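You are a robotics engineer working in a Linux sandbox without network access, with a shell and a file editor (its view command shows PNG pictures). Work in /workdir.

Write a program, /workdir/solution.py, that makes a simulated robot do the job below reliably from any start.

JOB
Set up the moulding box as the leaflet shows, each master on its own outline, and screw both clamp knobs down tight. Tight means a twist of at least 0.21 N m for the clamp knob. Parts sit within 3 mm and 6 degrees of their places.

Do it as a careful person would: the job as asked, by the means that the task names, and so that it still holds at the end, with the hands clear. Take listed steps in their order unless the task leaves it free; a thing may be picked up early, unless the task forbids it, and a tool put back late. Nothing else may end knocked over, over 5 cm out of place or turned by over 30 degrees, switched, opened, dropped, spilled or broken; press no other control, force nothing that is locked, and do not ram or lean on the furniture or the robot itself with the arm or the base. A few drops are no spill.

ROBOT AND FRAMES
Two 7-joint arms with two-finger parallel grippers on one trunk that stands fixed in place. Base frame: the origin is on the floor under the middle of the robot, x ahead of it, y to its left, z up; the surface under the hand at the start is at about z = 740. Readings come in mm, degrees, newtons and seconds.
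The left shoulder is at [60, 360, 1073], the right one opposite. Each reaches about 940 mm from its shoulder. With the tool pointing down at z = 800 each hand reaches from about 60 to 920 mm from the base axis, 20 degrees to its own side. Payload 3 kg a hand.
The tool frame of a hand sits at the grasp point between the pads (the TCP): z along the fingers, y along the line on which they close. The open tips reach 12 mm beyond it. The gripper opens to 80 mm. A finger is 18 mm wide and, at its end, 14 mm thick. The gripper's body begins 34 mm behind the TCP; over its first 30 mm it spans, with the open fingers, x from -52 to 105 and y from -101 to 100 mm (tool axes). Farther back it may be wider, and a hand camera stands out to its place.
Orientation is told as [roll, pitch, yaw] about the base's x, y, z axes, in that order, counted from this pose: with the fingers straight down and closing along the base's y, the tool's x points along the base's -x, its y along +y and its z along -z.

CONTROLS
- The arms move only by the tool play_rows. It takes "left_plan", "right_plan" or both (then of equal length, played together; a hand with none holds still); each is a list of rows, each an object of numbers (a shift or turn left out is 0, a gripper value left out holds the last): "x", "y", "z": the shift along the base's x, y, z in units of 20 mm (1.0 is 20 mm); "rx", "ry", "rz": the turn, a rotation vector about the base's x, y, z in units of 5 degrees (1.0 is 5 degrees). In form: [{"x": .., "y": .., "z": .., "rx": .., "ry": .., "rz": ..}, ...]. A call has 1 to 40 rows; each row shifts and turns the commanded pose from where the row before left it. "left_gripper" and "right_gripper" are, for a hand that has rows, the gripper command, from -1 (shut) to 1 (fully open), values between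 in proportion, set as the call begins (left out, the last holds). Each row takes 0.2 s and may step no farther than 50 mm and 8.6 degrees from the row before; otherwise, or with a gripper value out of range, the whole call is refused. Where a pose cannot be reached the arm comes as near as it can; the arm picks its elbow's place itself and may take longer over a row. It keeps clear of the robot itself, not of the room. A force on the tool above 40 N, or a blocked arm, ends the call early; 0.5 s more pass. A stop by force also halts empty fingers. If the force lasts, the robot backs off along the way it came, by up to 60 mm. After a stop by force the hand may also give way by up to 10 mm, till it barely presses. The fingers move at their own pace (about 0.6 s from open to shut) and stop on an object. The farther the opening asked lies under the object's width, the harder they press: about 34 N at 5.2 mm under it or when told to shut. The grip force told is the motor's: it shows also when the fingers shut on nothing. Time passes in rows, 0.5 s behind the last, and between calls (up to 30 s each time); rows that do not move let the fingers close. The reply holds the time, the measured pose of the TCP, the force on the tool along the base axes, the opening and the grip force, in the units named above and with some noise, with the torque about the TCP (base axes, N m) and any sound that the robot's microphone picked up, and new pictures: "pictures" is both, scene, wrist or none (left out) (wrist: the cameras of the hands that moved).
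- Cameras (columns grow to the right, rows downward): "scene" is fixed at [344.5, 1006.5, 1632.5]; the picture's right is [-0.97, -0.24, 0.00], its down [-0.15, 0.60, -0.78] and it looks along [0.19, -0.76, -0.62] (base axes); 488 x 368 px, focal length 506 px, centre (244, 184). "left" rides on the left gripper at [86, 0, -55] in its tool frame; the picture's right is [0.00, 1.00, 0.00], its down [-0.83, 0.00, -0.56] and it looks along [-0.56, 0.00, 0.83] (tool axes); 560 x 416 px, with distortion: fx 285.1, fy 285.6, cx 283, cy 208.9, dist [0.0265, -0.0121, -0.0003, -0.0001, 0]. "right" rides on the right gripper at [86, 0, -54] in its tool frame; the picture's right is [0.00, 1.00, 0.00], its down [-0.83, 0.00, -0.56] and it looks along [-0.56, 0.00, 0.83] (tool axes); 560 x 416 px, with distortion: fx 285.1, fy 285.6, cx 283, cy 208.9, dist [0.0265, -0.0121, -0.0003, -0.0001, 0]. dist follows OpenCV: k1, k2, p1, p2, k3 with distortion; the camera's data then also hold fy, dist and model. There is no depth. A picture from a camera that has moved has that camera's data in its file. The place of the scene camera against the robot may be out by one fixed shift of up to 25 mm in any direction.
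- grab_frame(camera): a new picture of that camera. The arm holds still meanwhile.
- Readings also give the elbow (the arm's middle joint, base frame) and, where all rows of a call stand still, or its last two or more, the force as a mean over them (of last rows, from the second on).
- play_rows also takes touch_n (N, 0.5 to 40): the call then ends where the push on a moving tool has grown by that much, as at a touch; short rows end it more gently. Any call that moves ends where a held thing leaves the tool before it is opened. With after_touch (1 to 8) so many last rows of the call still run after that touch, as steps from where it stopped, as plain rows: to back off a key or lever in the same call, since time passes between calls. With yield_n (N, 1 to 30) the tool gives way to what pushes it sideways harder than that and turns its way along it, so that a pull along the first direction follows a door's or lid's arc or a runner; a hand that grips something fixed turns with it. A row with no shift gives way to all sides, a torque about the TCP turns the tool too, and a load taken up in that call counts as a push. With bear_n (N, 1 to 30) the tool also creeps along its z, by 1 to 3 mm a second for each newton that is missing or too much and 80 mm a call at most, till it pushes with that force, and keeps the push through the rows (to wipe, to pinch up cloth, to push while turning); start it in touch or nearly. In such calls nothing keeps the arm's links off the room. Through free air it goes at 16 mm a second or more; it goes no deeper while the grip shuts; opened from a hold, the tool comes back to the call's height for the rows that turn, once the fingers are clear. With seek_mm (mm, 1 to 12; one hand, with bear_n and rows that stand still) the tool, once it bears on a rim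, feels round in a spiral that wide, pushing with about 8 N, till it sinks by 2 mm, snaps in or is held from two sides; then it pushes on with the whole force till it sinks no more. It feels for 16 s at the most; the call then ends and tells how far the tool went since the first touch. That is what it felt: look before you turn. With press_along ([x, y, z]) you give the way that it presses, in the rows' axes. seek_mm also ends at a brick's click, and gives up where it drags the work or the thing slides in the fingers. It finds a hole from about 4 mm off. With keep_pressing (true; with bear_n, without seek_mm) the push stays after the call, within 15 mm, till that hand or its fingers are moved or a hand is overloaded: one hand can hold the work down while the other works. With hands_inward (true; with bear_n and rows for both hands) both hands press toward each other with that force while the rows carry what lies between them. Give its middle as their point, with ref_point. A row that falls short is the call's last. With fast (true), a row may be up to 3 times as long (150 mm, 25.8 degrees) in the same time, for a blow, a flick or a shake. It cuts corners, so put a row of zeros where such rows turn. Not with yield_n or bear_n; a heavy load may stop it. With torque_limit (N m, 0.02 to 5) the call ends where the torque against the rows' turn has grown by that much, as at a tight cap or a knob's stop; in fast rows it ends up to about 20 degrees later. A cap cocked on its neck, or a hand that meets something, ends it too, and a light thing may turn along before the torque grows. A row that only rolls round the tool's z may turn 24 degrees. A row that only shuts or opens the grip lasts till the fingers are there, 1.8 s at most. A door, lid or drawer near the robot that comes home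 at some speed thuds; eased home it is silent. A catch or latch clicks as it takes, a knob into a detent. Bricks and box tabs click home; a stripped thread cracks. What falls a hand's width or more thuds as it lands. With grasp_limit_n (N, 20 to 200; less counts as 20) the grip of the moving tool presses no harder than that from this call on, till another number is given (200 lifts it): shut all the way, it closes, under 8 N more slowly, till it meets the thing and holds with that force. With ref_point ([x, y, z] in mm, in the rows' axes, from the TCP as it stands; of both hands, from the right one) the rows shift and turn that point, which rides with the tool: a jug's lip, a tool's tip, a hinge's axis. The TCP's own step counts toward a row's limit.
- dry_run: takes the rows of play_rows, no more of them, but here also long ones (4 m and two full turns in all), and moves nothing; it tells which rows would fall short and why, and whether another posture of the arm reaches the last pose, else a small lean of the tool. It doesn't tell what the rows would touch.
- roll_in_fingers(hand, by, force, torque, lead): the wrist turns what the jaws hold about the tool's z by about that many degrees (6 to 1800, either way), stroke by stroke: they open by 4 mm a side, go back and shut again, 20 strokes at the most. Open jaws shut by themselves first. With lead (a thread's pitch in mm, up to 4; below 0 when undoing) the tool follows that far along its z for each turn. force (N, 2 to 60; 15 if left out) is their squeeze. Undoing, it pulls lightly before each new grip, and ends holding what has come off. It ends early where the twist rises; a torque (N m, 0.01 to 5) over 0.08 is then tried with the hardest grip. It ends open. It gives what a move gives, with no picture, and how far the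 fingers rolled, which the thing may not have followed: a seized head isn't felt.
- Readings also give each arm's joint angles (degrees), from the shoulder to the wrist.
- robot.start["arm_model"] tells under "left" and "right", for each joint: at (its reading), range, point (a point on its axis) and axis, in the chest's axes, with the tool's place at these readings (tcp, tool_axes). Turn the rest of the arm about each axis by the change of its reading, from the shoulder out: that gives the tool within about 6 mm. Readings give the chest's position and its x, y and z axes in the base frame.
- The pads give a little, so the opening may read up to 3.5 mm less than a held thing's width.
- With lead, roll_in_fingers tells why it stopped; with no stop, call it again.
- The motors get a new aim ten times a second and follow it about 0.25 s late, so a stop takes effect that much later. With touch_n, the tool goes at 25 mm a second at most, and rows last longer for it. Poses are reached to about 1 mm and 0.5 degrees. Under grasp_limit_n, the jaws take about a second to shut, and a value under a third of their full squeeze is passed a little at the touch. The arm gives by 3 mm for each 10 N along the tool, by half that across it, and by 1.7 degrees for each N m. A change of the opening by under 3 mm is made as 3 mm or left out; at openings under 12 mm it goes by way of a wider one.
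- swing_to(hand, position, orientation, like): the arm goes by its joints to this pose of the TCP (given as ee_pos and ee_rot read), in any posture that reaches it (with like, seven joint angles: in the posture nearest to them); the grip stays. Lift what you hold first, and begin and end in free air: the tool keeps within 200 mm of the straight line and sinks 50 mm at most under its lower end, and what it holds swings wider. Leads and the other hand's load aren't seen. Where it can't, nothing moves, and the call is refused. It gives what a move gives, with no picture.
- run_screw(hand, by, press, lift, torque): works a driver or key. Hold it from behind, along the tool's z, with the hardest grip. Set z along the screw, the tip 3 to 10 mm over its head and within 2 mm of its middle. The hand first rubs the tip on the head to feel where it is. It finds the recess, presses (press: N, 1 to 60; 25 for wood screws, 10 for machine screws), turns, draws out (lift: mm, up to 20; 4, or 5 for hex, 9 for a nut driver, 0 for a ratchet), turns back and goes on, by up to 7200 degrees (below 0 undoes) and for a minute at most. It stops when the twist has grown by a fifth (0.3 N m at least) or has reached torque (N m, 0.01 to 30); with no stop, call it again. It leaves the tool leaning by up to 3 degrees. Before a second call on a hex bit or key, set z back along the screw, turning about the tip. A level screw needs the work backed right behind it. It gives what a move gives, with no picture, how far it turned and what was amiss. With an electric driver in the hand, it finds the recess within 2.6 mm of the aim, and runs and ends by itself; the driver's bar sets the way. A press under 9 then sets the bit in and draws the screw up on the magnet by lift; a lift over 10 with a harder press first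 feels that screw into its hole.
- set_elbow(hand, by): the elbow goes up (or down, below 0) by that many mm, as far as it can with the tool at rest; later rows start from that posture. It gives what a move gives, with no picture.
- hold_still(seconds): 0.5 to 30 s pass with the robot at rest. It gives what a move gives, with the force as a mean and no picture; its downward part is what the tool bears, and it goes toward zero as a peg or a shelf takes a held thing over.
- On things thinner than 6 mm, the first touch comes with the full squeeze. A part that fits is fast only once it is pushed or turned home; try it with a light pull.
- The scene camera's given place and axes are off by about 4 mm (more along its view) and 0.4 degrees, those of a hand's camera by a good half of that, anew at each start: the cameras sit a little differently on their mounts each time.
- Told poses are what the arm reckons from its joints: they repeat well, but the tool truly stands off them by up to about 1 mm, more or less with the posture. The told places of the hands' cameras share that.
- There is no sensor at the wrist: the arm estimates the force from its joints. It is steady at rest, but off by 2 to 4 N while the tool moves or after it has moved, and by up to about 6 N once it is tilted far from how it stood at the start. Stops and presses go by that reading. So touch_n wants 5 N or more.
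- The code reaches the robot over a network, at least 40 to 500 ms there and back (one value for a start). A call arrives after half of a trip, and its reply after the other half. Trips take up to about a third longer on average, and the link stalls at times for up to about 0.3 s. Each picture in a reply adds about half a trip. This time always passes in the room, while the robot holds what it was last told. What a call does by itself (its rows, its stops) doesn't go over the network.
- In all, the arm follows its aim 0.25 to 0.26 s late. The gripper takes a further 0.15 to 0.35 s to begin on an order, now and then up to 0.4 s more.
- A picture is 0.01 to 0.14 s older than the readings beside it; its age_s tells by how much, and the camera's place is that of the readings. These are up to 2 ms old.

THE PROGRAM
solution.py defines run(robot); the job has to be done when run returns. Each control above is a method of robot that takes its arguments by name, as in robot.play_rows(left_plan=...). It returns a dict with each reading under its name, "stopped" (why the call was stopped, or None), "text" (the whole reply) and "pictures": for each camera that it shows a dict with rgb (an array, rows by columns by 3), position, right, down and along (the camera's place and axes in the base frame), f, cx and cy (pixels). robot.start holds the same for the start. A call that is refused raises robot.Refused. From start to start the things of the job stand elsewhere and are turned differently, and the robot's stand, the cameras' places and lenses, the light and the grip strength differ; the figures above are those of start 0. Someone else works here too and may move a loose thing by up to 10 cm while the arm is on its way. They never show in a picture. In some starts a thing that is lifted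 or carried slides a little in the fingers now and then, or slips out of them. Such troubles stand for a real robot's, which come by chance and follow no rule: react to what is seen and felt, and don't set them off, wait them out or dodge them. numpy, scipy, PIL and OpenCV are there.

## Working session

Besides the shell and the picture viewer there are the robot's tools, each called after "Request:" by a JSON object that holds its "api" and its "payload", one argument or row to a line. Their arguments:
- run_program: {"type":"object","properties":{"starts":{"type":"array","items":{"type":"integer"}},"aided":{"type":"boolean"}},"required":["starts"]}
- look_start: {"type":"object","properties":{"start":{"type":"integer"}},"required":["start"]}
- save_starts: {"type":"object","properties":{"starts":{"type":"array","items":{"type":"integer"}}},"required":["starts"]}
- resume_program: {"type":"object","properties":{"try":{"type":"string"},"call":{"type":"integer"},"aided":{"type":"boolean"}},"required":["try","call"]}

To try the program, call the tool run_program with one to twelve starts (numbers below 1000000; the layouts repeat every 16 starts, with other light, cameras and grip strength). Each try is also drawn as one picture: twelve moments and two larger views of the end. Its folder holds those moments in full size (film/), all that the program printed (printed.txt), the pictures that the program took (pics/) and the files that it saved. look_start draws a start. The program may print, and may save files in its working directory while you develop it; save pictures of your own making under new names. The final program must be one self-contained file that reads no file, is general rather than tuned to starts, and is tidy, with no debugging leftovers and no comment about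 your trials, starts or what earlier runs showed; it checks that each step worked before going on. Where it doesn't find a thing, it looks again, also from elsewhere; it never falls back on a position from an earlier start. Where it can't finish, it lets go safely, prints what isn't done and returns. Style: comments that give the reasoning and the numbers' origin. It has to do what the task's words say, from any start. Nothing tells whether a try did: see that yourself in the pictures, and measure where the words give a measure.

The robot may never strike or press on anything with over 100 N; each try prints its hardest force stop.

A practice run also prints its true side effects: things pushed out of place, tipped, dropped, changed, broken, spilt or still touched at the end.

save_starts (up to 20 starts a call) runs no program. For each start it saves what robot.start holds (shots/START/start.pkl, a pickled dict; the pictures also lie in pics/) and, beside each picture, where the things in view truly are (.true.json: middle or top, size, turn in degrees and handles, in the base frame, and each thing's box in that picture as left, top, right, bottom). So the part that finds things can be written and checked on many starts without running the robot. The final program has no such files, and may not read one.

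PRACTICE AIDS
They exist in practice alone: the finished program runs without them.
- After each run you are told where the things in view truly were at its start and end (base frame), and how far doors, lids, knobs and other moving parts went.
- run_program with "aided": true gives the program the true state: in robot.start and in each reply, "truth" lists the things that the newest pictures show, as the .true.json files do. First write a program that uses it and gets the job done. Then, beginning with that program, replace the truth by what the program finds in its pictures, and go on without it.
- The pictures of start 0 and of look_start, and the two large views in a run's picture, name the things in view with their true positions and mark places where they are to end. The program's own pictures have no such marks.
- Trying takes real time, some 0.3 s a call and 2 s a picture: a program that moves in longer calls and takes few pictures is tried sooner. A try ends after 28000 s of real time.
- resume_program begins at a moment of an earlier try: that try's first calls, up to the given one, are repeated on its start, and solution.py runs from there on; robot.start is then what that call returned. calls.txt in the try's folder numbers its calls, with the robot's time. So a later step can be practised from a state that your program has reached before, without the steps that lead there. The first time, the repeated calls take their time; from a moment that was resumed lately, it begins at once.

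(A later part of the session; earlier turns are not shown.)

```bash
cd /workdir; (cd dev; python3 ev.py 023); grep -v -E "  found |calibrate|^     \[" runs/023_start318/log.txt | awk '/take long/{p=1} p' | cut -c1-170 | head -90; wc -l /tmp/mc1.txt; grep -E "FAIL|LOOP|NOSCREW" /tmp/mc1.txt
```

```text
023_start316 MOVED butterfly master 92mm 6deg; the board is no longer where it was; set down
023_start317 the long wall slipped out of the fingers; MOVED clamp strap 79mm 7deg
023_start318 the long wall slipped out of the fingers; slid long wall x2; the board is no longer where it was; the long wall is not in its place; the long wall did not get over its place; set down; the long wall did not get over its place; set down; the long wall did not get over its place; set down; the long wall did not get over its place;
023_start319 the butterfly master is not in its place; guess butterfly master; set down; the long wall slipped out of the fingers; slid end wall; slid clamp knob x2
023_start320 set down
023_start321 MOVED frog master 87mm 18deg; slid long wall
023_start322 slid long wall
023_start323 
023_start324 set down; the clamp knob did not come tight x2
023_start325 
023_start329 MOVED frog master 64mm 12deg; set down
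023_start330 set down; the long wall slipped out of the fingers; the clamp strap slipped out of the fingers
take long wall left cost 2.5 lean 0 [-0.3  0.2 -0. ] [ 0.   0.  -0.2] [  0.89   0.71 808.94]
  width 10.1 for 10.0 42.0 [-0.2  0.1  0.4]
Trouble: the long wall slipped out of the fingers.
      [pic 23 #96 t=221]
      [pic 24 #98 t=224]
      [pic 25 #100 t=228]
  guess long wall [690. 298. 762.] tilt 0 [   0.94    0.85 1850.36]
  guess long wall [728.  48. 855.] tilt 130 [  0.29   0.15 362.96]
  guess long wall [716.  72. 762.] tilt 0 [  0.29   0.14 539.66]
      [pic 26 #103 t=244]
      [pic 27 #105 t=248]
      [pic 28 #107 t=251]
  examined long wall [690.4 297.7 762. ] tilt 0 -78 [   0.95    0.87 1795.99] support 0.0
      [pic 29 #110 t=264]
      [pic 30 #113 t=268]
      [pic 31 #115 t=272]
   placed butterfly master [-0.67  0.14  0.72] [-0.1  0.3 -1.1] [  0.94   0.93 642.65]
   placed heart master [-0.51 -0.13  0.76] [-0.4  0.4 -0.1] [  0.92   0.9  636.77]
   placed frog master [ 0.33 -0.23  0.12] [-0.9  0.4  1.7] [  0.93   0.93 602.74]
      [pic 32 #118 t=284]
take long wall left cost 2.5 lean 0 [0.4 0.2 0. ] [-0.  0. -0.] [  0.92   0.76 823.19]
  width 10.1 for 10.0 41.9 [ 0.3 -0.2  0.1]
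      [pic 33 #124 t=299]
   firm [0.1 0.  0.7] [ 0.  -0.2 -0.2] [  0.6    0.16 611.62] 10.1
   slid [ 1.1 -0.3 -7.9] [-0.5 -1.8 -0.2] [  0.73   0.27 624.9 ] 10.1
   board [-0.21 -0.4  -0.31] [-0.    0.   -0.14] [   0.87    0.7  2386.95]
      [pic 34 #126 t=302]
   firm [4.6 0.5 0. ] [-0.  -0.3 -0. ] [  0.57   0.17 556.12] 10.1
   slid [ 5.7  0.5 -1. ] [ 0.1 -1.1 -0. ] [  0.68   0.19 589.16] 10.1
   board [0.34 0.54 0.7 ] [ 0.   -0.    0.03] [   0.8     0.66 2486.5 ]
   stopped [0.72 0.12 2.7 ] high 3.4
   RUB 0 [-2.08 -0.88  2.4 ] high 3.1 stopped in row 5 (left hand): it sank and bears again, or is held from two sides; the commanded pose is now the measured one
   RUB 3.5 [-0.98 -4.08  2.5 ] high 3.2 None
   RUB -7 [-1.38  0.92  2.5 ] high 3.2 None
   RUB 0 [-6.88  3.92  2.1 ] high 2.8 None
      [pic 35 #135 t=339]
   firm [ 5.9  0.6 -0.3] [-0.1  1.5 -0.2] [  0.55   0.22 572.08] 10.1
   slid [8.5 0.5 6.3] [-0.6  6.5 -0.1] [  0.56   0.21 621.89] 10.1
   board [-6.11  0.15  0.3 ] [ 0.  -0.   0.6] [   0.81    0.66 2187.49]
      [pic 36 #137 t=342]
   firm [3.1 0.4 0.2] [-0.1 -0.6  0.1] [  0.55   0.14 544.08] 10.1
   slid [ 6.5  0.4 -0.8] [ 0.2 -1.5 -0. ] [  0.71   0.21 564.86] 10.1
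   board [ 0.25 -0.01 -0.55] [-0.    0.    0.09] [   0.75    0.62 2562.42]
   stopped [ 0.34 -0.79  2.59] high 2.9
   RUB 0 [-5.76  0.71  2.09] high 2.4 None
   RUB 3.5 [-5.76  0.01  1.99] high 2.3 None
   RUB -7 [-6.26  3.61  2.29] high 2.6 None
   RUB 0 [-6.36  1.81  1.89] high 2.2 None
      [pic 37 #147 t=394]
   board [ 0.89 -0.45  0.14] [-0.   -0.   -1.11] [   0.34    0.18 2525.17]
Trouble: the board is no longer where it was.
      [pic 38 #150 t=398]
      [pic 39 #152 t=401]
      [pic 40 #154 t=405]
   placed long wall [-0.71  5.51  2.58] [0.3 1.5 0.3] [   0.93    0.86 1406.51]
Trouble: the long wall is not in its place.
      [pic 41 #157 t=412]
      [pic 42 #159 t=415]
      [pic 43 #161 t=418]
  guess long wall [561. -83. 833.] tilt 72 [  0.39   0.27 517.21]
      [pic 44 #166 t=434]
      [pic 45 #168 t=438]
      [pic 46 #170 t=441]
  examined long wall [ 590.4 -300.4  762. ] tilt 0 0 [   0.3     0.16 1112.38] support 0.0
      [pic 47 #175 t=456]
      [pic 48 #177 t=459]
      [pic 49 #181 t=466]
      [pic 50 #183 t=470]
      [pic 51 #189 t=480]
      [pic 52 #191 t=484]
      [pic 53 #193 t=488]
  guess long wall [ 407. -334.  845.] tilt 90 [  0.23   0.13 518.92]
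      [pic 54 #197 t=503]
      [pic 55 #200 t=508]
      [pic 56 #202 t=511]
  examined long wall [ 498.5 -345.2  762. ] tilt 0 0 [   0.35    0.31 1494.6 ] support inf
      [pic 57 #208 t=526]
      [pic 58 #210 t=530]
      [pic 59 #212 t=533]
   placed butterfly master [0.39 0.4  0.42] [-0.1  0.   0.1] [  0.89   0.88 637.98]
   placed heart master [ 0.48 -0.29  0.54] [0.  0.4 0.3] [  0.88   0.85 643.26]
   placed frog master [ 0.57 -0.38 -0.26] [-0.6  0.5  0.3] [  0.9    0.9  607.12]
      [pic 60 #215 t=542]
take long wall left cost 2.8 lean 0 [0.1 0.2 0. ] [ 0.  0. -0.] [  0.96   0.89 803.04]
  width 10.1 for 10.0 42.5 [0.4 0.5 0.1]
      [pic 61 #220 t=557]
   firm [-0.1  0.  -0.6] [0.3 0.2 0.2] [  0.89   0.19 620.61] 10.1
   slid [-0.1  0.  -0.8] [0.3 0.1 0.2] [  0.89   0.18 625.91] 10.1
   board [0.32 0.22 0.28] [0.   0.   0.02] [   0.82    0.67 2057.8 ]
      [pic 62 #223 t=561]
80 /tmp/mc1.txt
29 10 [762.3 -126.7 740.0] rpy [0.0 0.0 -81.9] board-leaf 63 setdowns 1  FAIL no hand can get at the clamp knob at [863.  21. 748.] yaw 28 leaf [ 49. -73.   8.] gap 31 cpu 34
43 10 [789.7 -121.3 740.0] rpy [0.0 0.0 86.4] board-leaf 42 setdowns 1  FAIL no hand can get at the clamp knob at [611. -19. 748.] yaw 110 leaf [ 142. -311.    8.] gap 95 cpu 17
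48 11 [760.3 179.1 740.0] rpy [0.0 0.0 -72.3] board-leaf 76 setdowns 4  FAIL no hand can get at the clamp knob at [898. 138. 748.] yaw 77 leaf [ 53. -48.   8.] gap 28 cpu 64
70 5 [705.0 20.0 740.0] rpy [0.0 0.0 -13.6] board-leaf 34 setdowns 1  FAIL no hand can get at the clamp knob at [846. 146. 748.] yaw -79 leaf [-107.  -65.    8.] gap 48 cpu 20
```

```bash
cd /workdir; wc -l src/*; cat build.sh
```

```text
   167 src/a_geometry.py
   156 src/b_kit.py
   515 src/c_vision.py
   204 src/d_arm.py
   353 src/e_planning.py
   338 src/f_scene.py
   352 src/g_job.py
     2 src/z_main.py
  2087 total
#!/bin/sh
cd /workdir; python3 - "$@" <<'P'
import glob,sys
files=sorted(glob.glob('src/[a-x]_*.py'))+(sys.argv[1:] or glob.glob('src/z_*.py'))
s='\n\n\n'.join(open(f).read().strip('\n') for f in files)+'\n'
if not sys.argv[1:]: s=''.join(l for l in s.splitlines(True) if not l.rstrip().endswith('# DEBUG'))
open('solution.py','w').write(s)
P
```

```bash
cd /workdir; cat src/f_scene.py
```

```text
# ---------------------------------------------------------------- what is where

FOUND = 0.4  # right poses score 0.55 and more, wrong ones under 0.35
STILL_THERE = 0.55  # right poses are sharp by 0.7 and more, bare wood by under 0.45
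STILL_ON_BOARD = 0.46  # on the dark board edges are fainter: 0.5 and more against under 0.4
PUSH = 110  # the task warns that someone may move a loose thing by 100 mm


class Seat(Thing):
    """A part's place in the board's frame. entry: from how high over it the part is guided."""

    def __init__(self, shape, pose, entry):
        super().__init__(shape, pose)
        self.entry, self.filled, self.checked = entry, False, False
        self.tight, self.turned = shape is not KNOB, 0.0


def leaflet_steps():
    """The seats, step by step in the leaflet's order."""
    ends = (np.eye(4), turn(z=180))
    return (
        [Seat(shape, shift(x, 0, BOARD_TOP), 5) for shape, x in zip(MASTERS, KEY_X.values())],
        [Seat(LONG_WALL, end @ shift(0, LONG_GROOVE_Y, GROOVE_FLOOR), 6) for end in ends],
        [Seat(END_WALL, end @ shift(END_GROOVE_X, 0, GROOVE_FLOOR) @ turn(z=90), WALL_HEIGHT)
         for end in ends],
        [Seat(STRAP, end @ shift(STUD_X - STRAP_HOLE_X, 0, HEEL_TOP), STUD_TOP - HEEL_TOP)
         for end in ends],
        [Seat(KNOB, end @ shift(STUD_X, 0, KNOB_LOOSE), STUD_TOP - KNOB_LOOSE) for end in ends])


class Scene:
    """What is known of the table, and the ways of looking at it."""

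    def __init__(self, robot):
        self.link = Link(robot)
        self.arms = [Arm(self.link, hand) for hand in ("left", "right")]
        self.steps = leaflet_steps()
        self.seats = list(itertools.chain(*self.steps))
        self.board = self.leaflet = None  # their poses
        self.table = None  # its outline
        self.surveyed = False
        self.board_seen = True  # whether the last picture of the board had it where it was
        self.loose = []  # the parts that lie about, where they were last seen
        self.lost = []  # things that are no longer there, where they were last known to be
        # Each new look over the table is taken from a little elsewhere.
        self.outlooks = itertools.cycle([(0, 0), (-40, 30), (25, -30)])

    def on_board(self, but=None):
        things = [Thing(POSTS, np.eye(4))] + [seat for seat in self.seats if seat.filled]
        return [thing.carried(self.board) for thing in things if thing is not but]

    def kit(self, but=None):
        """The board and the parts that are known. Only these can hide one another."""
        things = [thing for thing in self.loose if thing is not but]
        if self.board is not None:
            things += [Thing(BOARD, self.board), *self.on_board(but)]
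        return things

    def things(self, but=None):
        return self.kit(but) + ([] if self.leaflet is None else [Thing(LEAFLET, self.leaflet)])

    def clashes(self, thing):
        """Whether a good part of a thing would lie within a known one, which cannot be."""
        core = moved(thing.pose, 0.6 * thing.shape.skin + 0.4 * thing.shape.middle)
        for other in self.things():
            points, (low, high) = moved(invert(other.pose), core), other.shape.bounds.T
            if other.shape is not POSTS and ((low < points) & (points < high)).all(1).mean() > 0.2:
                return True
        return False

    def missing(self):
        """The shapes of the parts whose whereabouts are not known."""
        shapes = [seat.shape for seat in self.seats if not seat.filled]
        for thing in self.loose + [arm.load for arm in self.arms if arm.load]:
            shapes.remove(thing.shape)
        return shapes

    def travel(self, arm, goal):
        """Take a hand to a pose by a free way, with the other hand out of the way."""
        other = self.arms[arm is self.arms[0]]
        if goal is not arm.home and max(apart(other.pose, other.home)) > 10:
            self.travel(other, other.home)
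        room = Room(self.things())
        for again in (False, True):
            if arm.wound_up and (again or not arm.load):
                arm.unwind(room.route(arm, arm.home))
            arm.raise_elbow()
            if arm.move(*room.route(arm, goal), step=30 if arm.load else 42):
                return
            if self.link.readings["stopped"]:
                break
        arm.shunned.append(goal)
        raise Trouble(f"the {arm.hand} hand did not get where it was sent")

    def overview(self):
        """Two pictures from each hand that cover the table, from over the leaflet's 265 mm."""
        views, (ahead, yaw) = [], next(self.outlooks)
        for arm in self.arms:
            arm.grip(80)
            for x in (660, 430):
                goal = tool_pose((x + ahead, 70 + 310 * arm.side, TABLE + 280), yaw)
                if self.leaflet is None:
                    arm.move(goal)
                else:
                    self.travel(arm, goal)
                views.append(arm.view(self.things()))
        return views

    def views_round(self, spot, height, arm=None):
        """Pictures of a spot from three sides, from as near to this height as the hand gets."""
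        arm = arm or min(self.arms, key=lambda arm: length(arm.shoulder - spot))
        room, bearing, views = Room(self.things()), arm.bearing(spot), []
        if not arm.load:
            arm.grip(80)
        for yaw in (bearing - 75, bearing, bearing + 75):
            # So far behind the spot, the camera has it in the middle of the picture.
            over = spot + moved(turn(z=yaw), (45 - 0.48 * height, 0, height))
            goals = (tool_pose(over + moved(turn(z=bearing), (-back, 0, up)), yaw)
                     for back in range(0, 300, 25) for up in (0, 35, 70))
            for goal in goals:
                if (arm.reaches(goal) and arm.posture(goal).slack > 15
                        and room.clearance(arm, goal, arm.opening, arm.load) > 20):
                    self.travel(arm, goal)
                    views.append(arm.view(self.things()))
                    break
        if not views:
            raise Trouble("there is no place to look from")
        return views

    def fit_board(self, views, pose, spreads, reaches):
        """Fit the board together with the parts seen to be on it, which hide much of it."""
        filled = [seat for seat in self.seats if seat.filled]
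        riders = [seat for seat in filled if seat.checked and seat.shape is not KNOB]
        among = [Thing(POSTS, pose), *self.loose]
        among += [seat.carried(pose) for seat in filled if seat not in riders]
        among += [arm.load.carried(view.tool) for arm in self.arms if arm.load for view in views]
        return fit(views, Thing(BOARD, pose), among, spreads, reaches=reaches, riders=riders)

    def find_board(self, views):
        clears = [view.clear_of([]) for view in views]
        poses = footprint_peaks(views, clears, BOARD, self.table, 4, 3)
        if self.board is not None:  # pushed aside, it still lies the same way round
            poses = [pose @ turn(z=180 * (apart(pose, self.board)[1] > 90))
                     for pose in [upright(self.board), *poses]]
        found = best_of(self.fit_board(views, pose, ON_A_FLAT, (10, 6, 4, 3, 2)) for pose in poses)
        print("  find board", found.pose[:3, 3].round(1), round(heading(found.pose), 1), np.round(found[1:], 2))  # DEBUG
        if found.score < FOUND / 2:  # low, as the cameras may not be calibrated yet
            raise Trouble("the board is not to be seen")
        self.board = found.pose

    def calibrate(self, arm, far_views):
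        """Find the camera's true place on the hand, from the board seen from several sides.

        Only from near do the outlines tell for sure which way round the board lies.
        """
        views = self.views_round(self.board[:3, 3], 175, arm) + far_views
        model, among, results = [Thing(BOARD, np.eye(4))], self.on_board(), []
        for board in (self.board, self.board @ turn(z=180)):
            def arrange(unknowns, view):
                return (shift(*unknowns[:2]) @ board @ turn(z=unknowns[2]),
                        view.camera @ nudge(unknowns[3:]))

            # The task puts the mount's error at 2 to 3 mm and 0.25 degrees.
            unknowns = align(views, model, among, arrange,
                             (9, 9, 9, 3, 3, 4, 0.3, 0.3, 0.3), (8, 5, 3, 2, 2))
            pose, fix = arrange(unknowns, views[0])[0], nudge(unknowns[3:])
            fixed = [view.seen_from(view.camera @ fix) for view in views]
            results.append((judge(fixed, model, pose, among), fix, fixed))
            print("  calibrate", arm.hand, unknowns.round(2), np.round(results[-1][0][1:], 2))  # DEBUG
        found, arm.fix, views = max(results, key=lambda result: result[0].score)
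        if found.score < FOUND:
            raise Trouble("the board is not to be seen from near")
        self.board = found.pose
        return views

    def look_round(self):
        """Find the table, the board, the leaflet and the parts that stand upright."""
        self.board = self.leaflet = None
        for arm in self.arms:
            arm.fix = np.eye(4)
        views = self.overview()
        self.table = find_table(views)
        self.find_board(views)
        self.leaflet = find_leaflet(views, Thing(BOARD, self.board))
        views = self.calibrate(self.arms[1], views[2:]) + self.calibrate(self.arms[0], views[:2])
        self.leaflet = fit(views, Thing(LEAFLET, self.leaflet), self.kit()).pose
        # What is found first no longer confuses the search for what stands behind it.
        # Then sharp edges alone will do too: a white wall may take on the table's colour.
        for score, sharp in ((0.75, 1), (FOUND, 0.85)):
            fits = [(shape, found) for shape in dict.fromkeys(self.missing())
                    for found in self.upright_fits(views, shape, self.table, 6)]
            for shape, found in sorted(fits, key=lambda entry: -entry[1].score):
                thing = Thing(shape, found.pose)
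                if ((found.score > score or found.sharp > sharp) and shape in self.missing()
                        and not self.clashes(thing)):
                    self.loose.append(thing)
                    print("  found", score, shape.name, thing.middle.round(1), round(heading(thing.pose), 1), np.round(found[1:], 2))  # DEBUG
        self.surveyed = True
        if self.missing():  # the hands cannot keep clear of what is not known
            self.find_missing()

    def clears_for(self, views, shape, height):
        """Masks for a search: without the like-coloured things, and what may hide the part."""
        things = self.things()
        alike = [thing for thing in things if thing.shape.colour in (shape.colour, "paper")]
        return [view.clear_of(alike) * view.clear_of(things, height) for view in views]

    def upright_fits(self, views, shape, region, count):
        """Fits at the likeliest places for a part that stands upright on the table."""
        clears, among = self.clears_for(views, shape, TABLE + shape.middle[2]), self.kit()
        guesses = [Thing(shape, pose) for pose in footprint_peaks(
            views, clears, shape, region, 2, count, lambda pose: not self.clashes(Thing(shape, pose)))]
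        return [fit_upright(best_views(views, guess, among), guess, among) for guess in guesses]

    def round_about(self, thing, reach):
        """The part of the table within so far of a thing."""
        x, y, reach = *thing.middle[:2], reach + thing.shape.radius
        return np.clip(rectangle(x - reach, x + reach, y - reach, y + reach),
                       self.table.min(0) - 20, self.table.max(0) + 20)

    def find_again(self, views, thing):
        """Where a close picture has a part that was known to be here."""
        standing = stands(thing)
        spreads = ON_A_FLAT if standing else (6, 6, 0.5, 1, 1, 6)
        found = best_of((fit(views, thing, self.kit(), spreads, reaches=reaches)
                         for reaches in ((4, 3, 2, 2), (10, 6, 4, 3, 2, 2))), "sharp")
        if standing and found.sharp < 0.9:  # a wall that was pushed lengthwise still fits fairly
            other = best_of(self.upright_fits(views, thing.shape, self.round_about(thing, PUSH), 2))
            if other.sharp > found.sharp + 0.06 and other.score > 0.6:
                return other
        return found

    def tumbled_fits(self, views, shape, spot):
        """Fits for a part that lies at this spot in whichever way, and flat on the table."""
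        among = self.kit()
        views = best_views(views, Thing(shape, shift(*spot - shape.middle)), among)
        found = any_pose(views, self.clears_for(views, shape, spot[2]), shape, spot, among)
        return [found, fit(views, Thing(shape, at_rest(shape, found.pose)), among)]

    def support(self, thing):
        """How far a part hangs over the table or the nearest thing that could bear it."""
        if from_edge(self.table, thing.middle) < -20:
            return np.inf
        return min(abs(thing.corners[:, 2].min() - TABLE), Room(self.things()).gap_to(thing))

    def search(self, views, shape, region):
        """Look closely at the likeliest spots in these pictures. Tells whether the part was there."""
        spots = []
        for height in (TABLE, TABLE + BOARD_TOP + 1, TABLE + HEEL_TOP + 1):
            for spot in colour_spots(views, self.clears_for(views, shape, height), shape, region, 2):
                if all(length(spot - other) > shape.radius for other in spots):
                    spots.append(spot)
        fits = self.upright_fits(views, shape, region, 8)
        for spot in spots:
            fits += self.tumbled_fits(views, shape, spot)
        guesses = []
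        for found in sorted(fits, key=lambda found: -found.score - found.sharp):
            guess = Thing(shape, found.pose)
            new = all(length(guess.middle - other.middle) > shape.radius / 2 for other in guesses)
            if new and found.score > FOUND / 3 and self.support(guess) < 15:
                guesses.append(guess)
                print("  guess", shape.name, guess.middle.round(), "tilt", round(tilt(guess.pose)), np.round(found[1:], 2))  # DEBUG
        return any(self.examine(guess, self.views_round(guess.middle, 80 + shape.radius))
                   for guess in guesses[:3])

    def examine(self, guess, views):
        """Find in close pictures how a part lies that is about there, and note it."""
        shape, among, room = guess.shape, self.kit(), Room(self.things())

        def worth(found):
            """Where it touches nothing else, a part can only lie flat on the table."""
            thing = Thing(shape, found.pose)
            flat = np.allclose(thing.pose, at_rest(shape, thing.pose), atol=0.05)
            likely = (0 if self.clashes(thing) else 1 if flat
                      else 0.92 if room.gap_to(thing) < 4 else 0.5)
            return found.score * right_side_up(views, thing) * likely

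        fits = self.upright_fits(views, shape, self.round_about(guess, shape.radius), 1)
        fits += self.tumbled_fits(views, shape, guess.middle)
        fits += [fit(views, guess, among, ANY_WAY),
                 fit(views, Thing(shape, at_rest(shape, guess.pose)), among)]
        fits += [fit(views, seat.carried(self.board), among, ANY_WAY) for seat in self.seats
                 if seat.shape is shape and not seat.filled
                 and length(seat.carried(self.board).middle - guess.middle) < shape.radius]
        for one in sorted(fits, key=worth)[-3:]:  # DEBUG
            print("    ", moved(one.pose, shape.middle).round(1), "tilt", round(tilt(one.pose)), np.round(one[1:], 2), round(worth(one), 2))  # DEBUG
        found = max(fits, key=worth)
        thing = Thing(shape, found.pose)
        if shape is STRAP and tilt(thing.pose) > 90:  # its two faces are alike
            thing.pose = thing.pose @ about(shape.middle, turn(x=180))
        print("  examined", shape.name, thing.middle.round(1), "tilt", round(tilt(thing.pose)), round(heading(thing.pose)), np.round(found[1:], 2), "support %.1f" % self.support(thing))  # DEBUG
        if (found.score < FOUND / 2 or found.sharp < STILL_THERE or self.support(thing) > 5
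                or self.clashes(thing)):
            return False
        for seat in self.seats:
            if seat.shape is shape and not seat.filled and self.is_home(seat, thing.pose):
                seat.filled = seat.checked = True
                return True
        self.loose.append(thing)
        return True

    def is_home(self, seat, pose):
        """Whether a part at this pose is in its seat, by the task's 3 mm and 6 degrees."""
        want = seat.carried(self.board)
        off = Thing(seat.shape, pose).middle - want.middle
        if seat.shape is KNOB:  # it may be turned any way, and be anywhere on the thread
            return length(off[:2]) < 3 and abs(off[2]) < 9 and tilt(pose) < 6
        if seat.shape in WALLS and abs(pose[2, 0]) * np.ptp(seat.shape.bounds[0]) > 2.5:
            return False  # one end is on the rim of its groove, which is 5 mm deep
        return length(off) < 3 and min(
            apart(pose, want.pose @ twin)[1] for twin in seat.shape.twins) < 6

    def check_neighbours(self, views, thing):
        """Count as lost the parts round a thing that were moved, and may be in the way now."""
        for other in list(self.loose):
            if length(other.middle - thing.middle) < PUSH + thing.shape.radius + other.shape.radius:
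                among = self.kit(but=other)
                found = fit(best_views(views, other, among), other, among)
                shifted = apart(found.pose, other.pose)[0] > 8
                if found.shown > 100 and (shifted or found.sharp < STILL_THERE):
                    print("  moved away:", other.shape.name, np.round(found[1:], 2))  # DEBUG
                    self.loose.remove(other)
                    self.lost.append(other)

    def find_lost(self):
        """Search for a lost part, first round where it was last."""
        thing = self.lost.pop()
        if thing.shape in self.missing():
            views = self.views_round(np.r_[thing.middle[:2], TABLE], 230)
            self.check_neighbours(views, thing)
            if not self.search(views, thing.shape, self.round_about(thing, PUSH)):
                self.find_missing()

    def find_missing(self):
        """Search all over the table for each part that is missing."""
        views = self.overview() + self.views_round(self.board[:3, 3], 230)
        for shape in self.missing():
            self.search(views, shape, self.table)
```

```bash
cd /workdir; cat src/g_job.py | head -420
```

```text
# ---------------------------------------------------------------- the job

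PITCH = 1.25  # of the studs' M8 thread
THREAD = 6 * 360  # the turn from where a knob rests on the thread to where it meets the strap
TWIST = 0.3  # N m: the 0.21 asked for, and a margin for the arm's estimate of it
PATIENCE = 24  # moves and mishaps that one part may take
AWKWARD = 20  # from this cost of a plan on, it may pay to set the part down and take it anew
# Spreads in the tool's axes for a part that has stayed put in the fingers, and one that has slid.
HELD_FIRM = (1.5, 1, 0.7, 0.5, 0.7, 2)
HELD_SLID = (3, 0.7, 5, 0.7, 6, 2)
BOARD_NUDGED = (3, 3, 0.5, 0.01, 0.01, 1)
Move = namedtuple("Move", "part seat plan")  # with no seat, the part is set down on the table


class Job(Scene):
    """The handling of the parts."""

    def take(self, thing, plan):
        """Pick a part up. Tells whether it was done; if the part has shifted, it is not."""
        arm, grasp, shape = plan.arm, plan.grasp, thing.shape
        opening = grasp.width + WIDER_TO_TAKE
        # The hand comes down square to its closing line, so that the part passes between the pads.
        closing = (thing.pose @ grasp.pose)[:3, 1]
        back = unit(UP - closing * closing[2])
        self.travel(arm, shift(*HOVER * back) @ thing.pose @ grasp.pose)
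        arm.grip(opening)
        views = [arm.view(self.things())]
        self.loose.remove(thing)
        found = self.find_again(views, thing)
        print("take", shape.name, arm.hand, "cost", round(plan.cost, 1), "lean", round(180 - tilt(thing.pose @ grasp.pose)), (found.pose[:3, 3] - thing.pose[:3, 3]).round(1), turn_between(thing.pose, found.pose).round(1), np.round(found[1:], 2))  # DEBUG
        # A white wall in the shade takes on the table's colour, so sharp edges alone may do.
        there = found.score > FOUND or found.sharp > 0.7
        if there:
            shifted = np.greater(apart(found.pose, thing.pose), (8, 8)).any()
            thing.pose = found.pose
            if shifted:
                self.loose.append(thing)
                return False
        at = thing.pose @ grasp.pose
        try:
            if not there:
                raise Trouble(f"the {shape.name} is no longer where it was")
            if arm.feel(shift(*38 * back) @ at, at) > 2.5:
                arm.shunned.append(at)
                raise Trouble(f"the fingers met something at the {shape.name}")
            arm.grip(0)
            print("  width", arm.opening, "for", round(grasp.width, 1), arm.reading("grasp_force"), (arm.pose[:3, 3] - at[:3, 3]).round(1))  # DEBUG
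            # The pads give by up to 3.5 mm, and a part on its edge may roll to a narrower width.
            least = min(grasp.width - 4, grasp.width * (0.7 if tilt(thing.pose) > 30 else 1))
            if not (least < arm.opening < grasp.width + 3 and arm.reading("grasp_force") > 10):
                arm.shunned.append(at)
                arm.grip(max(opening, arm.opening + WIDER_TO_LEAVE))
                raise Trouble(f"the fingers did not close on the {shape.name} as they should")
        except Trouble:
            self.lost.append(thing)
            arm.move(shift(*HOVER * back) @ arm.pose, step=12)
            raise
        # The pads have drawn the part to the middle between them.
        held = invert(arm.pose) @ thing.pose
        arm.load = Load(shape, shift(y=-(held @ grasp.pose)[1, 3]) @ held)
        arm.rise(30, step=10)
        return True

    def look_at_load(self, arm, view):
        """See how the part sits in the fingers now. Tells whether it has slid."""
        def fit_from(slide, spreads, reaches):
            held = arm.load.carried(view.tool @ slide)
            return fit([view], held, self.kit(), spreads, view.tool, reaches)

        firm = best_of((fit_from(shift(x), HELD_FIRM, (8, 5, 3, 2, 2)) for x in (0, -1.5, 1.5)), "sharp")
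        slid = best_of((fit_from(slide, HELD_SLID, (12, 8, 5, 3, 2, 2))
                        for slide in (np.eye(4), shift(z=5), turn(y=8), turn(y=-8))), "sharp")
        for name, one in (("firm", firm), ("slid", slid)):  # DEBUG
            change = invert(view.tool) @ one.pose  # DEBUG
            print("  ", name, (moved(change, arm.load.shape.middle) - arm.load.middle).round(1), turn_between(arm.load.pose, change).round(1), np.round(one[1:], 2), arm.opening)  # DEBUG
        if slid.sharp < firm.sharp + 0.12:
            return invert(view.tool) @ firm.pose, False
        # One picture tells the distance along the line of sight poorly,
        # but it is known that a part never slides into the hand.
        held, sight = invert(view.tool) @ slid.pose, -arm.mount[:3, 3]
        inward = max(0, -(held @ invert(arm.load.taken))[2, 3])
        return shift(*sight * inward / sight[2]) @ held, True

    def look_at_board(self, view):
        """The board as this picture has it, which shares the picture's errors with the load."""
        # Its many parallel edges may be mistaken for each other, so a few starts are tried.
        found = best_of((self.fit_board([view], upright(self.board) @ shift(x), BOARD_NUDGED,
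                                        (8, 5, 3, 2, 2)) for x in (0, -3, 3)), "sharp")
        print("   board", (found.pose[:3, 3] - self.board[:3, 3]).round(2), turn_between(self.board, found.pose).round(2), np.round(found[1:], 2))  # DEBUG
        if found.sharp < STILL_ON_BOARD:
            self.board_seen = False
            raise Trouble("the board is no longer where it was")
        self.board = found.pose

    def lower_into(self, arm, seat, place):
        """Bring the held part down into a place on the board. Tells whether it went in."""
        def aim(height):
            return shift(z=height) @ self.board @ place @ invert(held)

        # A first look from over the studs, a second from as low as they hide nothing.
        held, over_studs = arm.load.pose, STUD_TOP + 6 + sag(seat.shape) - place[2, 3]
        for height in (max(over_studs, seat.entry + 30), max(seat.entry + 12, 42)):
            self.travel(arm, aim(height))
            view = arm.view(self.things())
            held, has_slid = self.look_at_load(arm, view)
            if has_slid:
                arm.load.pose = held
            self.look_at_board(view)
            if has_slid and not (arm.reaches(aim(0)) and Room(self.things()).clearance(
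                    arm, aim(1), arm.opening + WIDER_TO_LEAVE) > 0):
                raise Trouble(f"the {seat.shape.name} sits askew in the fingers")
        if not (arm.move(aim(seat.entry + 12), step=12) and arm.move(aim(seat.entry + 4), step=3)):
            raise Trouble(f"the {seat.shape.name} did not get over its place")
        # What misses its key, groove or stud stays 4 mm high or more, and a wall with one end
        # on the rim half of that. The arm tells heights to 0.4 mm unless the part has slid;
        # the pictures tell them in any case, but only to 1.5 mm.
        down = (upright(self.board) @ place @ invert(arm.load.taken))[2, 3]
        low_enough = max(down + 1.5, aim(2)[2, 3])
        arm.feel(aim(min(0, down - aim(0)[2, 3]) - 5))
        print("   stopped", (arm.pose[:3, 3] - aim(0)[:3, 3]).round(2), "high %.1f" % (arm.pose[2, 3] - down))  # DEBUG
        is_wall, along = seat.shape in WALLS, (self.board @ place)[:3, 0]
        for slide in (0, 3.5, -7, 0) if is_wall else (0, 0):
            if arm.pose[2, 3] > (down + 0.9 if is_wall else low_enough):
                arm.rub(slide * along)
                print("   RUB", slide, (arm.pose[:3, 3] - aim(0)[:3, 3]).round(2), "high %.1f" % (arm.pose[2, 3] - down), self.link.readings["stopped"])  # DEBUG
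        return arm.pose[2, 3] < low_enough

    def put_in(self, arm, seat, goal):
        """Seat the held part, let go of it and see that it is in."""
        place = invert(self.board) @ goal
        if not any(self.lower_into(arm, seat, place) for _ in range(2)):
            raise Trouble(f"the {seat.shape.name} does not go in")
        arm.load, seat.filled, seat.pose = None, True, place
        arm.grip(arm.opening + WIDER_TO_LEAVE + 1)
        arm.rise(HOVER)
        view = arm.view(self.things())
        self.look_at_board(view)
        seat.checked = self.sits([view], seat)

    def sits(self, views, seat):
        """Whether these pictures show a seat's part in it."""
        want = seat.carried(self.board)
        yaws = (0, 20, 40) if seat.shape is KNOB else (0,)
        found = best_of((fit(views, Thing(seat.shape, want.pose @ turn(z=yaw)), self.kit(but=seat),
                             (2, 2, 1.5, 1.5, 1.5, 10 if seat.shape is KNOB else 3))
                         for yaw in yaws), "sharp")
        print("   placed", seat.shape.name, (moved(found.pose, seat.shape.middle) - want.middle).round(2), (want.pose[:3, :3].T @ turn_between(want.pose, found.pose)).round(1), np.round(found[1:], 2))  # DEBUG
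        return found.sharp > STILL_ON_BOARD and self.is_home(seat, found.pose)

    def inspect(self, seats, arm=None):
        """Look at the board from three sides, and see that these seats' parts are in place."""
        alone = len(seats) == 1 and self.board_seen
        spot = seats[0].carried(self.board).middle if alone else self.board[:3, 3]
        views = self.views_round(spot, 70 + seats[0].shape.radius if alone else 210, arm)
        found = self.fit_board(views, upright(self.board), ON_A_FLAT, (10, 6, 4, 3, 2))
        self.board_seen = found.sharp > STILL_ON_BOARD
        if self.board_seen:
            self.board = found.pose
        elif alone:
            raise Trouble("the board is no longer where it was")
        else:
            self.find_board(views)
            self.board_seen = True
        # What is out of place may hide the parts under it, so those are judged another time.
        for seat in reversed(seats):
            seat.checked = self.sits(views, seat)
            if not seat.checked:
                seat.filled = False
                self.lost.append(seat.carried(self.board))
                raise Trouble(f"the {seat.shape.name} is not in its place")

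    def let_go(self, arm):
        """Lower the held part till it touches, and open the fingers."""
        arm.feel(shift(z=TABLE - 15 - lowest(arm.pose, arm.opening, arm.load)) @ arm.pose)
        thing, arm.load = arm.load.carried(arm.pose), None
        print("  set down", thing.shape.name, thing.middle.round(1), "low %.1f" % (thing.corners[:, 2].min() - TABLE), "tilt", round(tilt(thing.pose)))  # DEBUG
        self.loose.append(thing)
        arm.grip(arm.opening + WIDER_TO_TAKE)
        arm.rise(max(HOVER, thing.corners[:, 2].max() + 25 - lowest(arm.pose, arm.opening)))
        return thing

    def set_down(self, arm, goal):
        """Stand the held part on the table at this pose."""
        shape = arm.load.shape
        self.travel(arm, shift(z=40) @ goal @ invert(arm.load.pose))
        arm.load.pose = self.look_at_load(arm, arm.view(self.things()))[0]
        at = goal @ invert(arm.load.pose)
        arm.move(shift(z=max(20, TABLE + 20 - lowest(at, arm.opening))) @ at, step=8)
        thing = self.let_go(arm)
        if tilt(thing.pose) < 4:
            thing.pose = upright(thing.pose)
            return
        views = self.views_round(thing.middle, 80 + shape.radius)
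        self.loose.remove(thing)
        if not self.examine(thing, views):
            self.lost.append(thing)
            raise Trouble(f"the {shape.name} did not stay where it was set down")

    def put_aside(self, arm):
        """Set down, as it is and anywhere, a part that could not be seated."""
        room, grasp = Room(self.things()), Grasp(invert(arm.load.pose), arm.opening, 0)
        now = arm.load.carried(arm.pose)
        for up in [UP] * bool(tilt(now.pose) < 30) + [now.pose[2, :3]]:
            plan = resting_plan(room, self.table, arm, now, grasp, up, now.middle)
            if plan:
                return self.set_down(arm, plan.goal)
        raise Trouble(f"there is no place for the {now.shape.name}")

    def tighten(self, seat):
        """Screw down a knob that sits on its stud."""
        ways = ways_to_seat(Room(self.things(but=seat)), self.arms, KNOB, self.board @ seat.pose,
                            WIDER_TO_TAKE)
        if not ways:
            raise NotFound("no hand can turn the clamp knob")
        _, arm, grasp, goal = ways[0]
        seat.pose = invert(self.board) @ goal
        self.travel(arm, shift(z=HOVER) @ goal @ grasp.pose)
        arm.grip(grasp.width + WIDER_TO_TAKE)
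        self.look_at_board(arm.view(self.things()))
        # 2 mm higher than for a lift: finger tips that brushed the strap would turn it.
        grip = shift(z=2) @ grasp.pose
        arm.move(shift(z=30) @ self.board @ seat.pose @ grip, step=12)
        if arm.feel(self.board @ seat.pose @ grip) > 2.5:
            arm.rise(HOVER)
            raise Trouble("the fingers met something at the clamp knob")
        # The hand drifts as it rolls, so the thread is done in three goes, with the hand
        # centred after each. The knob is tight when the torque stops two goes in a row.
        stops = 0
        for _ in range(5):
            reply = self.link.call("roll_in_fingers", hand=arm.hand, by=0.37 * THREAD, force=20,
                                   torque=TWIST, lead=PITCH)
            seat.turned += abs(reply["fingers rolled"])
            seat.pose[2, 3] = max(KNOB_TIGHT, KNOB_LOOSE - seat.turned * PITCH / 360)
            stops = stops + 1 if "torque asked" in (reply["stopped"] or "") else 0
            drift = (arm.pose - self.board @ seat.pose @ grip)[:3, 3]
            print("   rolled", reply["fingers rolled"], drift.round(2), reply["stopped"])  # DEBUG
            if stops == 2 or (reply["stopped"] and not stops):
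                break
            arm.move(shift(*-drift) @ arm.pose, step=3)
        arm.rise(HOVER)
        if stops < 2 or seat.turned < THREAD / 2:
            raise Trouble("the clamp knob did not come tight")
        seat.pose[2, 3], seat.tight = KNOB_TIGHT, True

    def best_move(self, parts, due):
        """The best thing to do with one of these parts, while these seats are due. Or None."""
        rooms = {part: Room(self.things(but=part)) for part in parts}
        ways = {(part, seat): ways_to_seat(room, self.arms, seat.shape, self.board @ seat.pose)
                for part, room in rooms.items()
                for seat in self.seats if seat.shape is part.shape and not seat.filled}
        moves = [Move(part, seat, seating_plan(rooms[part], part, ways[part, seat]))
                 for part, seat in ways if seat in due]

        def cost_with_twin(move):
            twin = [cost_of(plan) for part, seat, plan in moves if part.shape is move.part.shape
                    and part is not move.part and seat is not move.seat]
            return cost_of(move.plan) + 0.9 * min([*twin, 2 * AWKWARD])

        best = min(moves, key=cost_with_twin, default=Move(None, None, None))
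        for part in parts if cost_of(best.plan) > AWKWARD else ():
            onward = sorted((way for pair in ways if pair[0] is part for way in ways[pair]), key=cost_of)
            detour = turning_plan(rooms[part], self.arms, part, self.table, onward)
            print("  detour", part.shape.name, round(cost_of(detour), 1), "direct", round(cost_of(best.plan), 1))  # DEBUG
            if cost_of(detour) < cost_of(best.plan):
                return Move(part, None, detour)
        return best if best.plan else None

    def fill_one(self, due):
        """Fill one of these seats, or else come nearer to that."""
        def at_hand():
            return [part for part in self.loose if any(part.shape is seat.shape for seat in due)]

        if not at_hand():
            self.find_missing()
            if not at_hand():
                raise NotFound(f"the {due[0].shape.name} is not to be found")
            return
        # What has fallen on the board is in the way of the others, whether it is due or not.
        plate = Room([Thing(BOARD, self.board)])
        fallen = [part for part in self.loose if not stands(part) and plate.gap_to(part) < 4]
        move = self.best_move(fallen, due) or self.best_move(at_hand(), due)
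        if not move:
            part = at_hand()[0]
            self.loose.remove(part)
            self.lost.append(part)  # perhaps it lies otherwise than it seemed to
            raise NotFound(f"no hand can get at the {part.shape.name}")
        if self.take(move.part, move.plan):
            if move.seat:
                self.put_in(move.plan.arm, move.seat, move.plan.goal)
            else:
                self.set_down(move.plan.arm, move.plan.goal)

    def undone(self):
        return [seat for seat in self.seats if not (seat.filled and seat.tight)]

    def advance(self):
        """Do the next thing that is to be done. Tells whether all is done and seen to be."""
        holder = next((arm for arm in self.arms if arm.load), None)
        step = next((step for step in self.steps if set(step) & set(self.undone())), [])
        filled = [seat for seat in self.seats if seat.filled]
        unchecked = [seat for seat in filled if not seat.checked]
        unscrewed = [seat for seat in step if seat.filled and not seat.tight]
        if not self.surveyed:
            self.look_round()
        elif not self.board_seen:
            self.inspect([] if holder else filled, holder)
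        elif holder:
            self.put_aside(holder)
        elif self.lost:
            self.find_lost()
        elif unchecked:
            self.inspect(unchecked)
        elif unscrewed:
            self.tighten(unscrewed[0])
        elif step:
            self.fill_one([seat for seat in step if not seat.filled])
        else:
            self.inspect(self.seats)
            return True
        return False

    def clear_away(self):
        """Set down what a hand still holds, at worst where it is, and take both hands clear."""
        for arm in self.arms:
            for set_down in (self.put_aside, self.let_go):
                try:
                    if arm.load:
                        set_down(arm)
                    self.travel(arm, arm.home)
                    break
                except Trouble as trouble:
                    print(f"Trouble: {trouble}.")

    def do(self):
        fewest, patience, done = len(self.seats), PATIENCE, False
        while not done and patience > 0:
            patience -= 1
            try:
                done = self.advance()
            except Trouble as trouble:
                print(f"Trouble: {trouble}.")
                for seat in self.seats:  # a mishap may have knocked what was in place
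                    seat.checked = False
                if isinstance(trouble, Dropped):
                    self.lost.append(trouble.thing)
                if isinstance(trouble, NotFound):
                    patience -= PATIENCE // 4
            if len(self.undone()) < fewest:
                fewest, patience = len(self.undone()), PATIENCE
        self.clear_away()
        for seat in self.undone():
            print(f"Not done: one {seat.shape.name} is not {'tight' if seat.filled else 'in place'}.")
```

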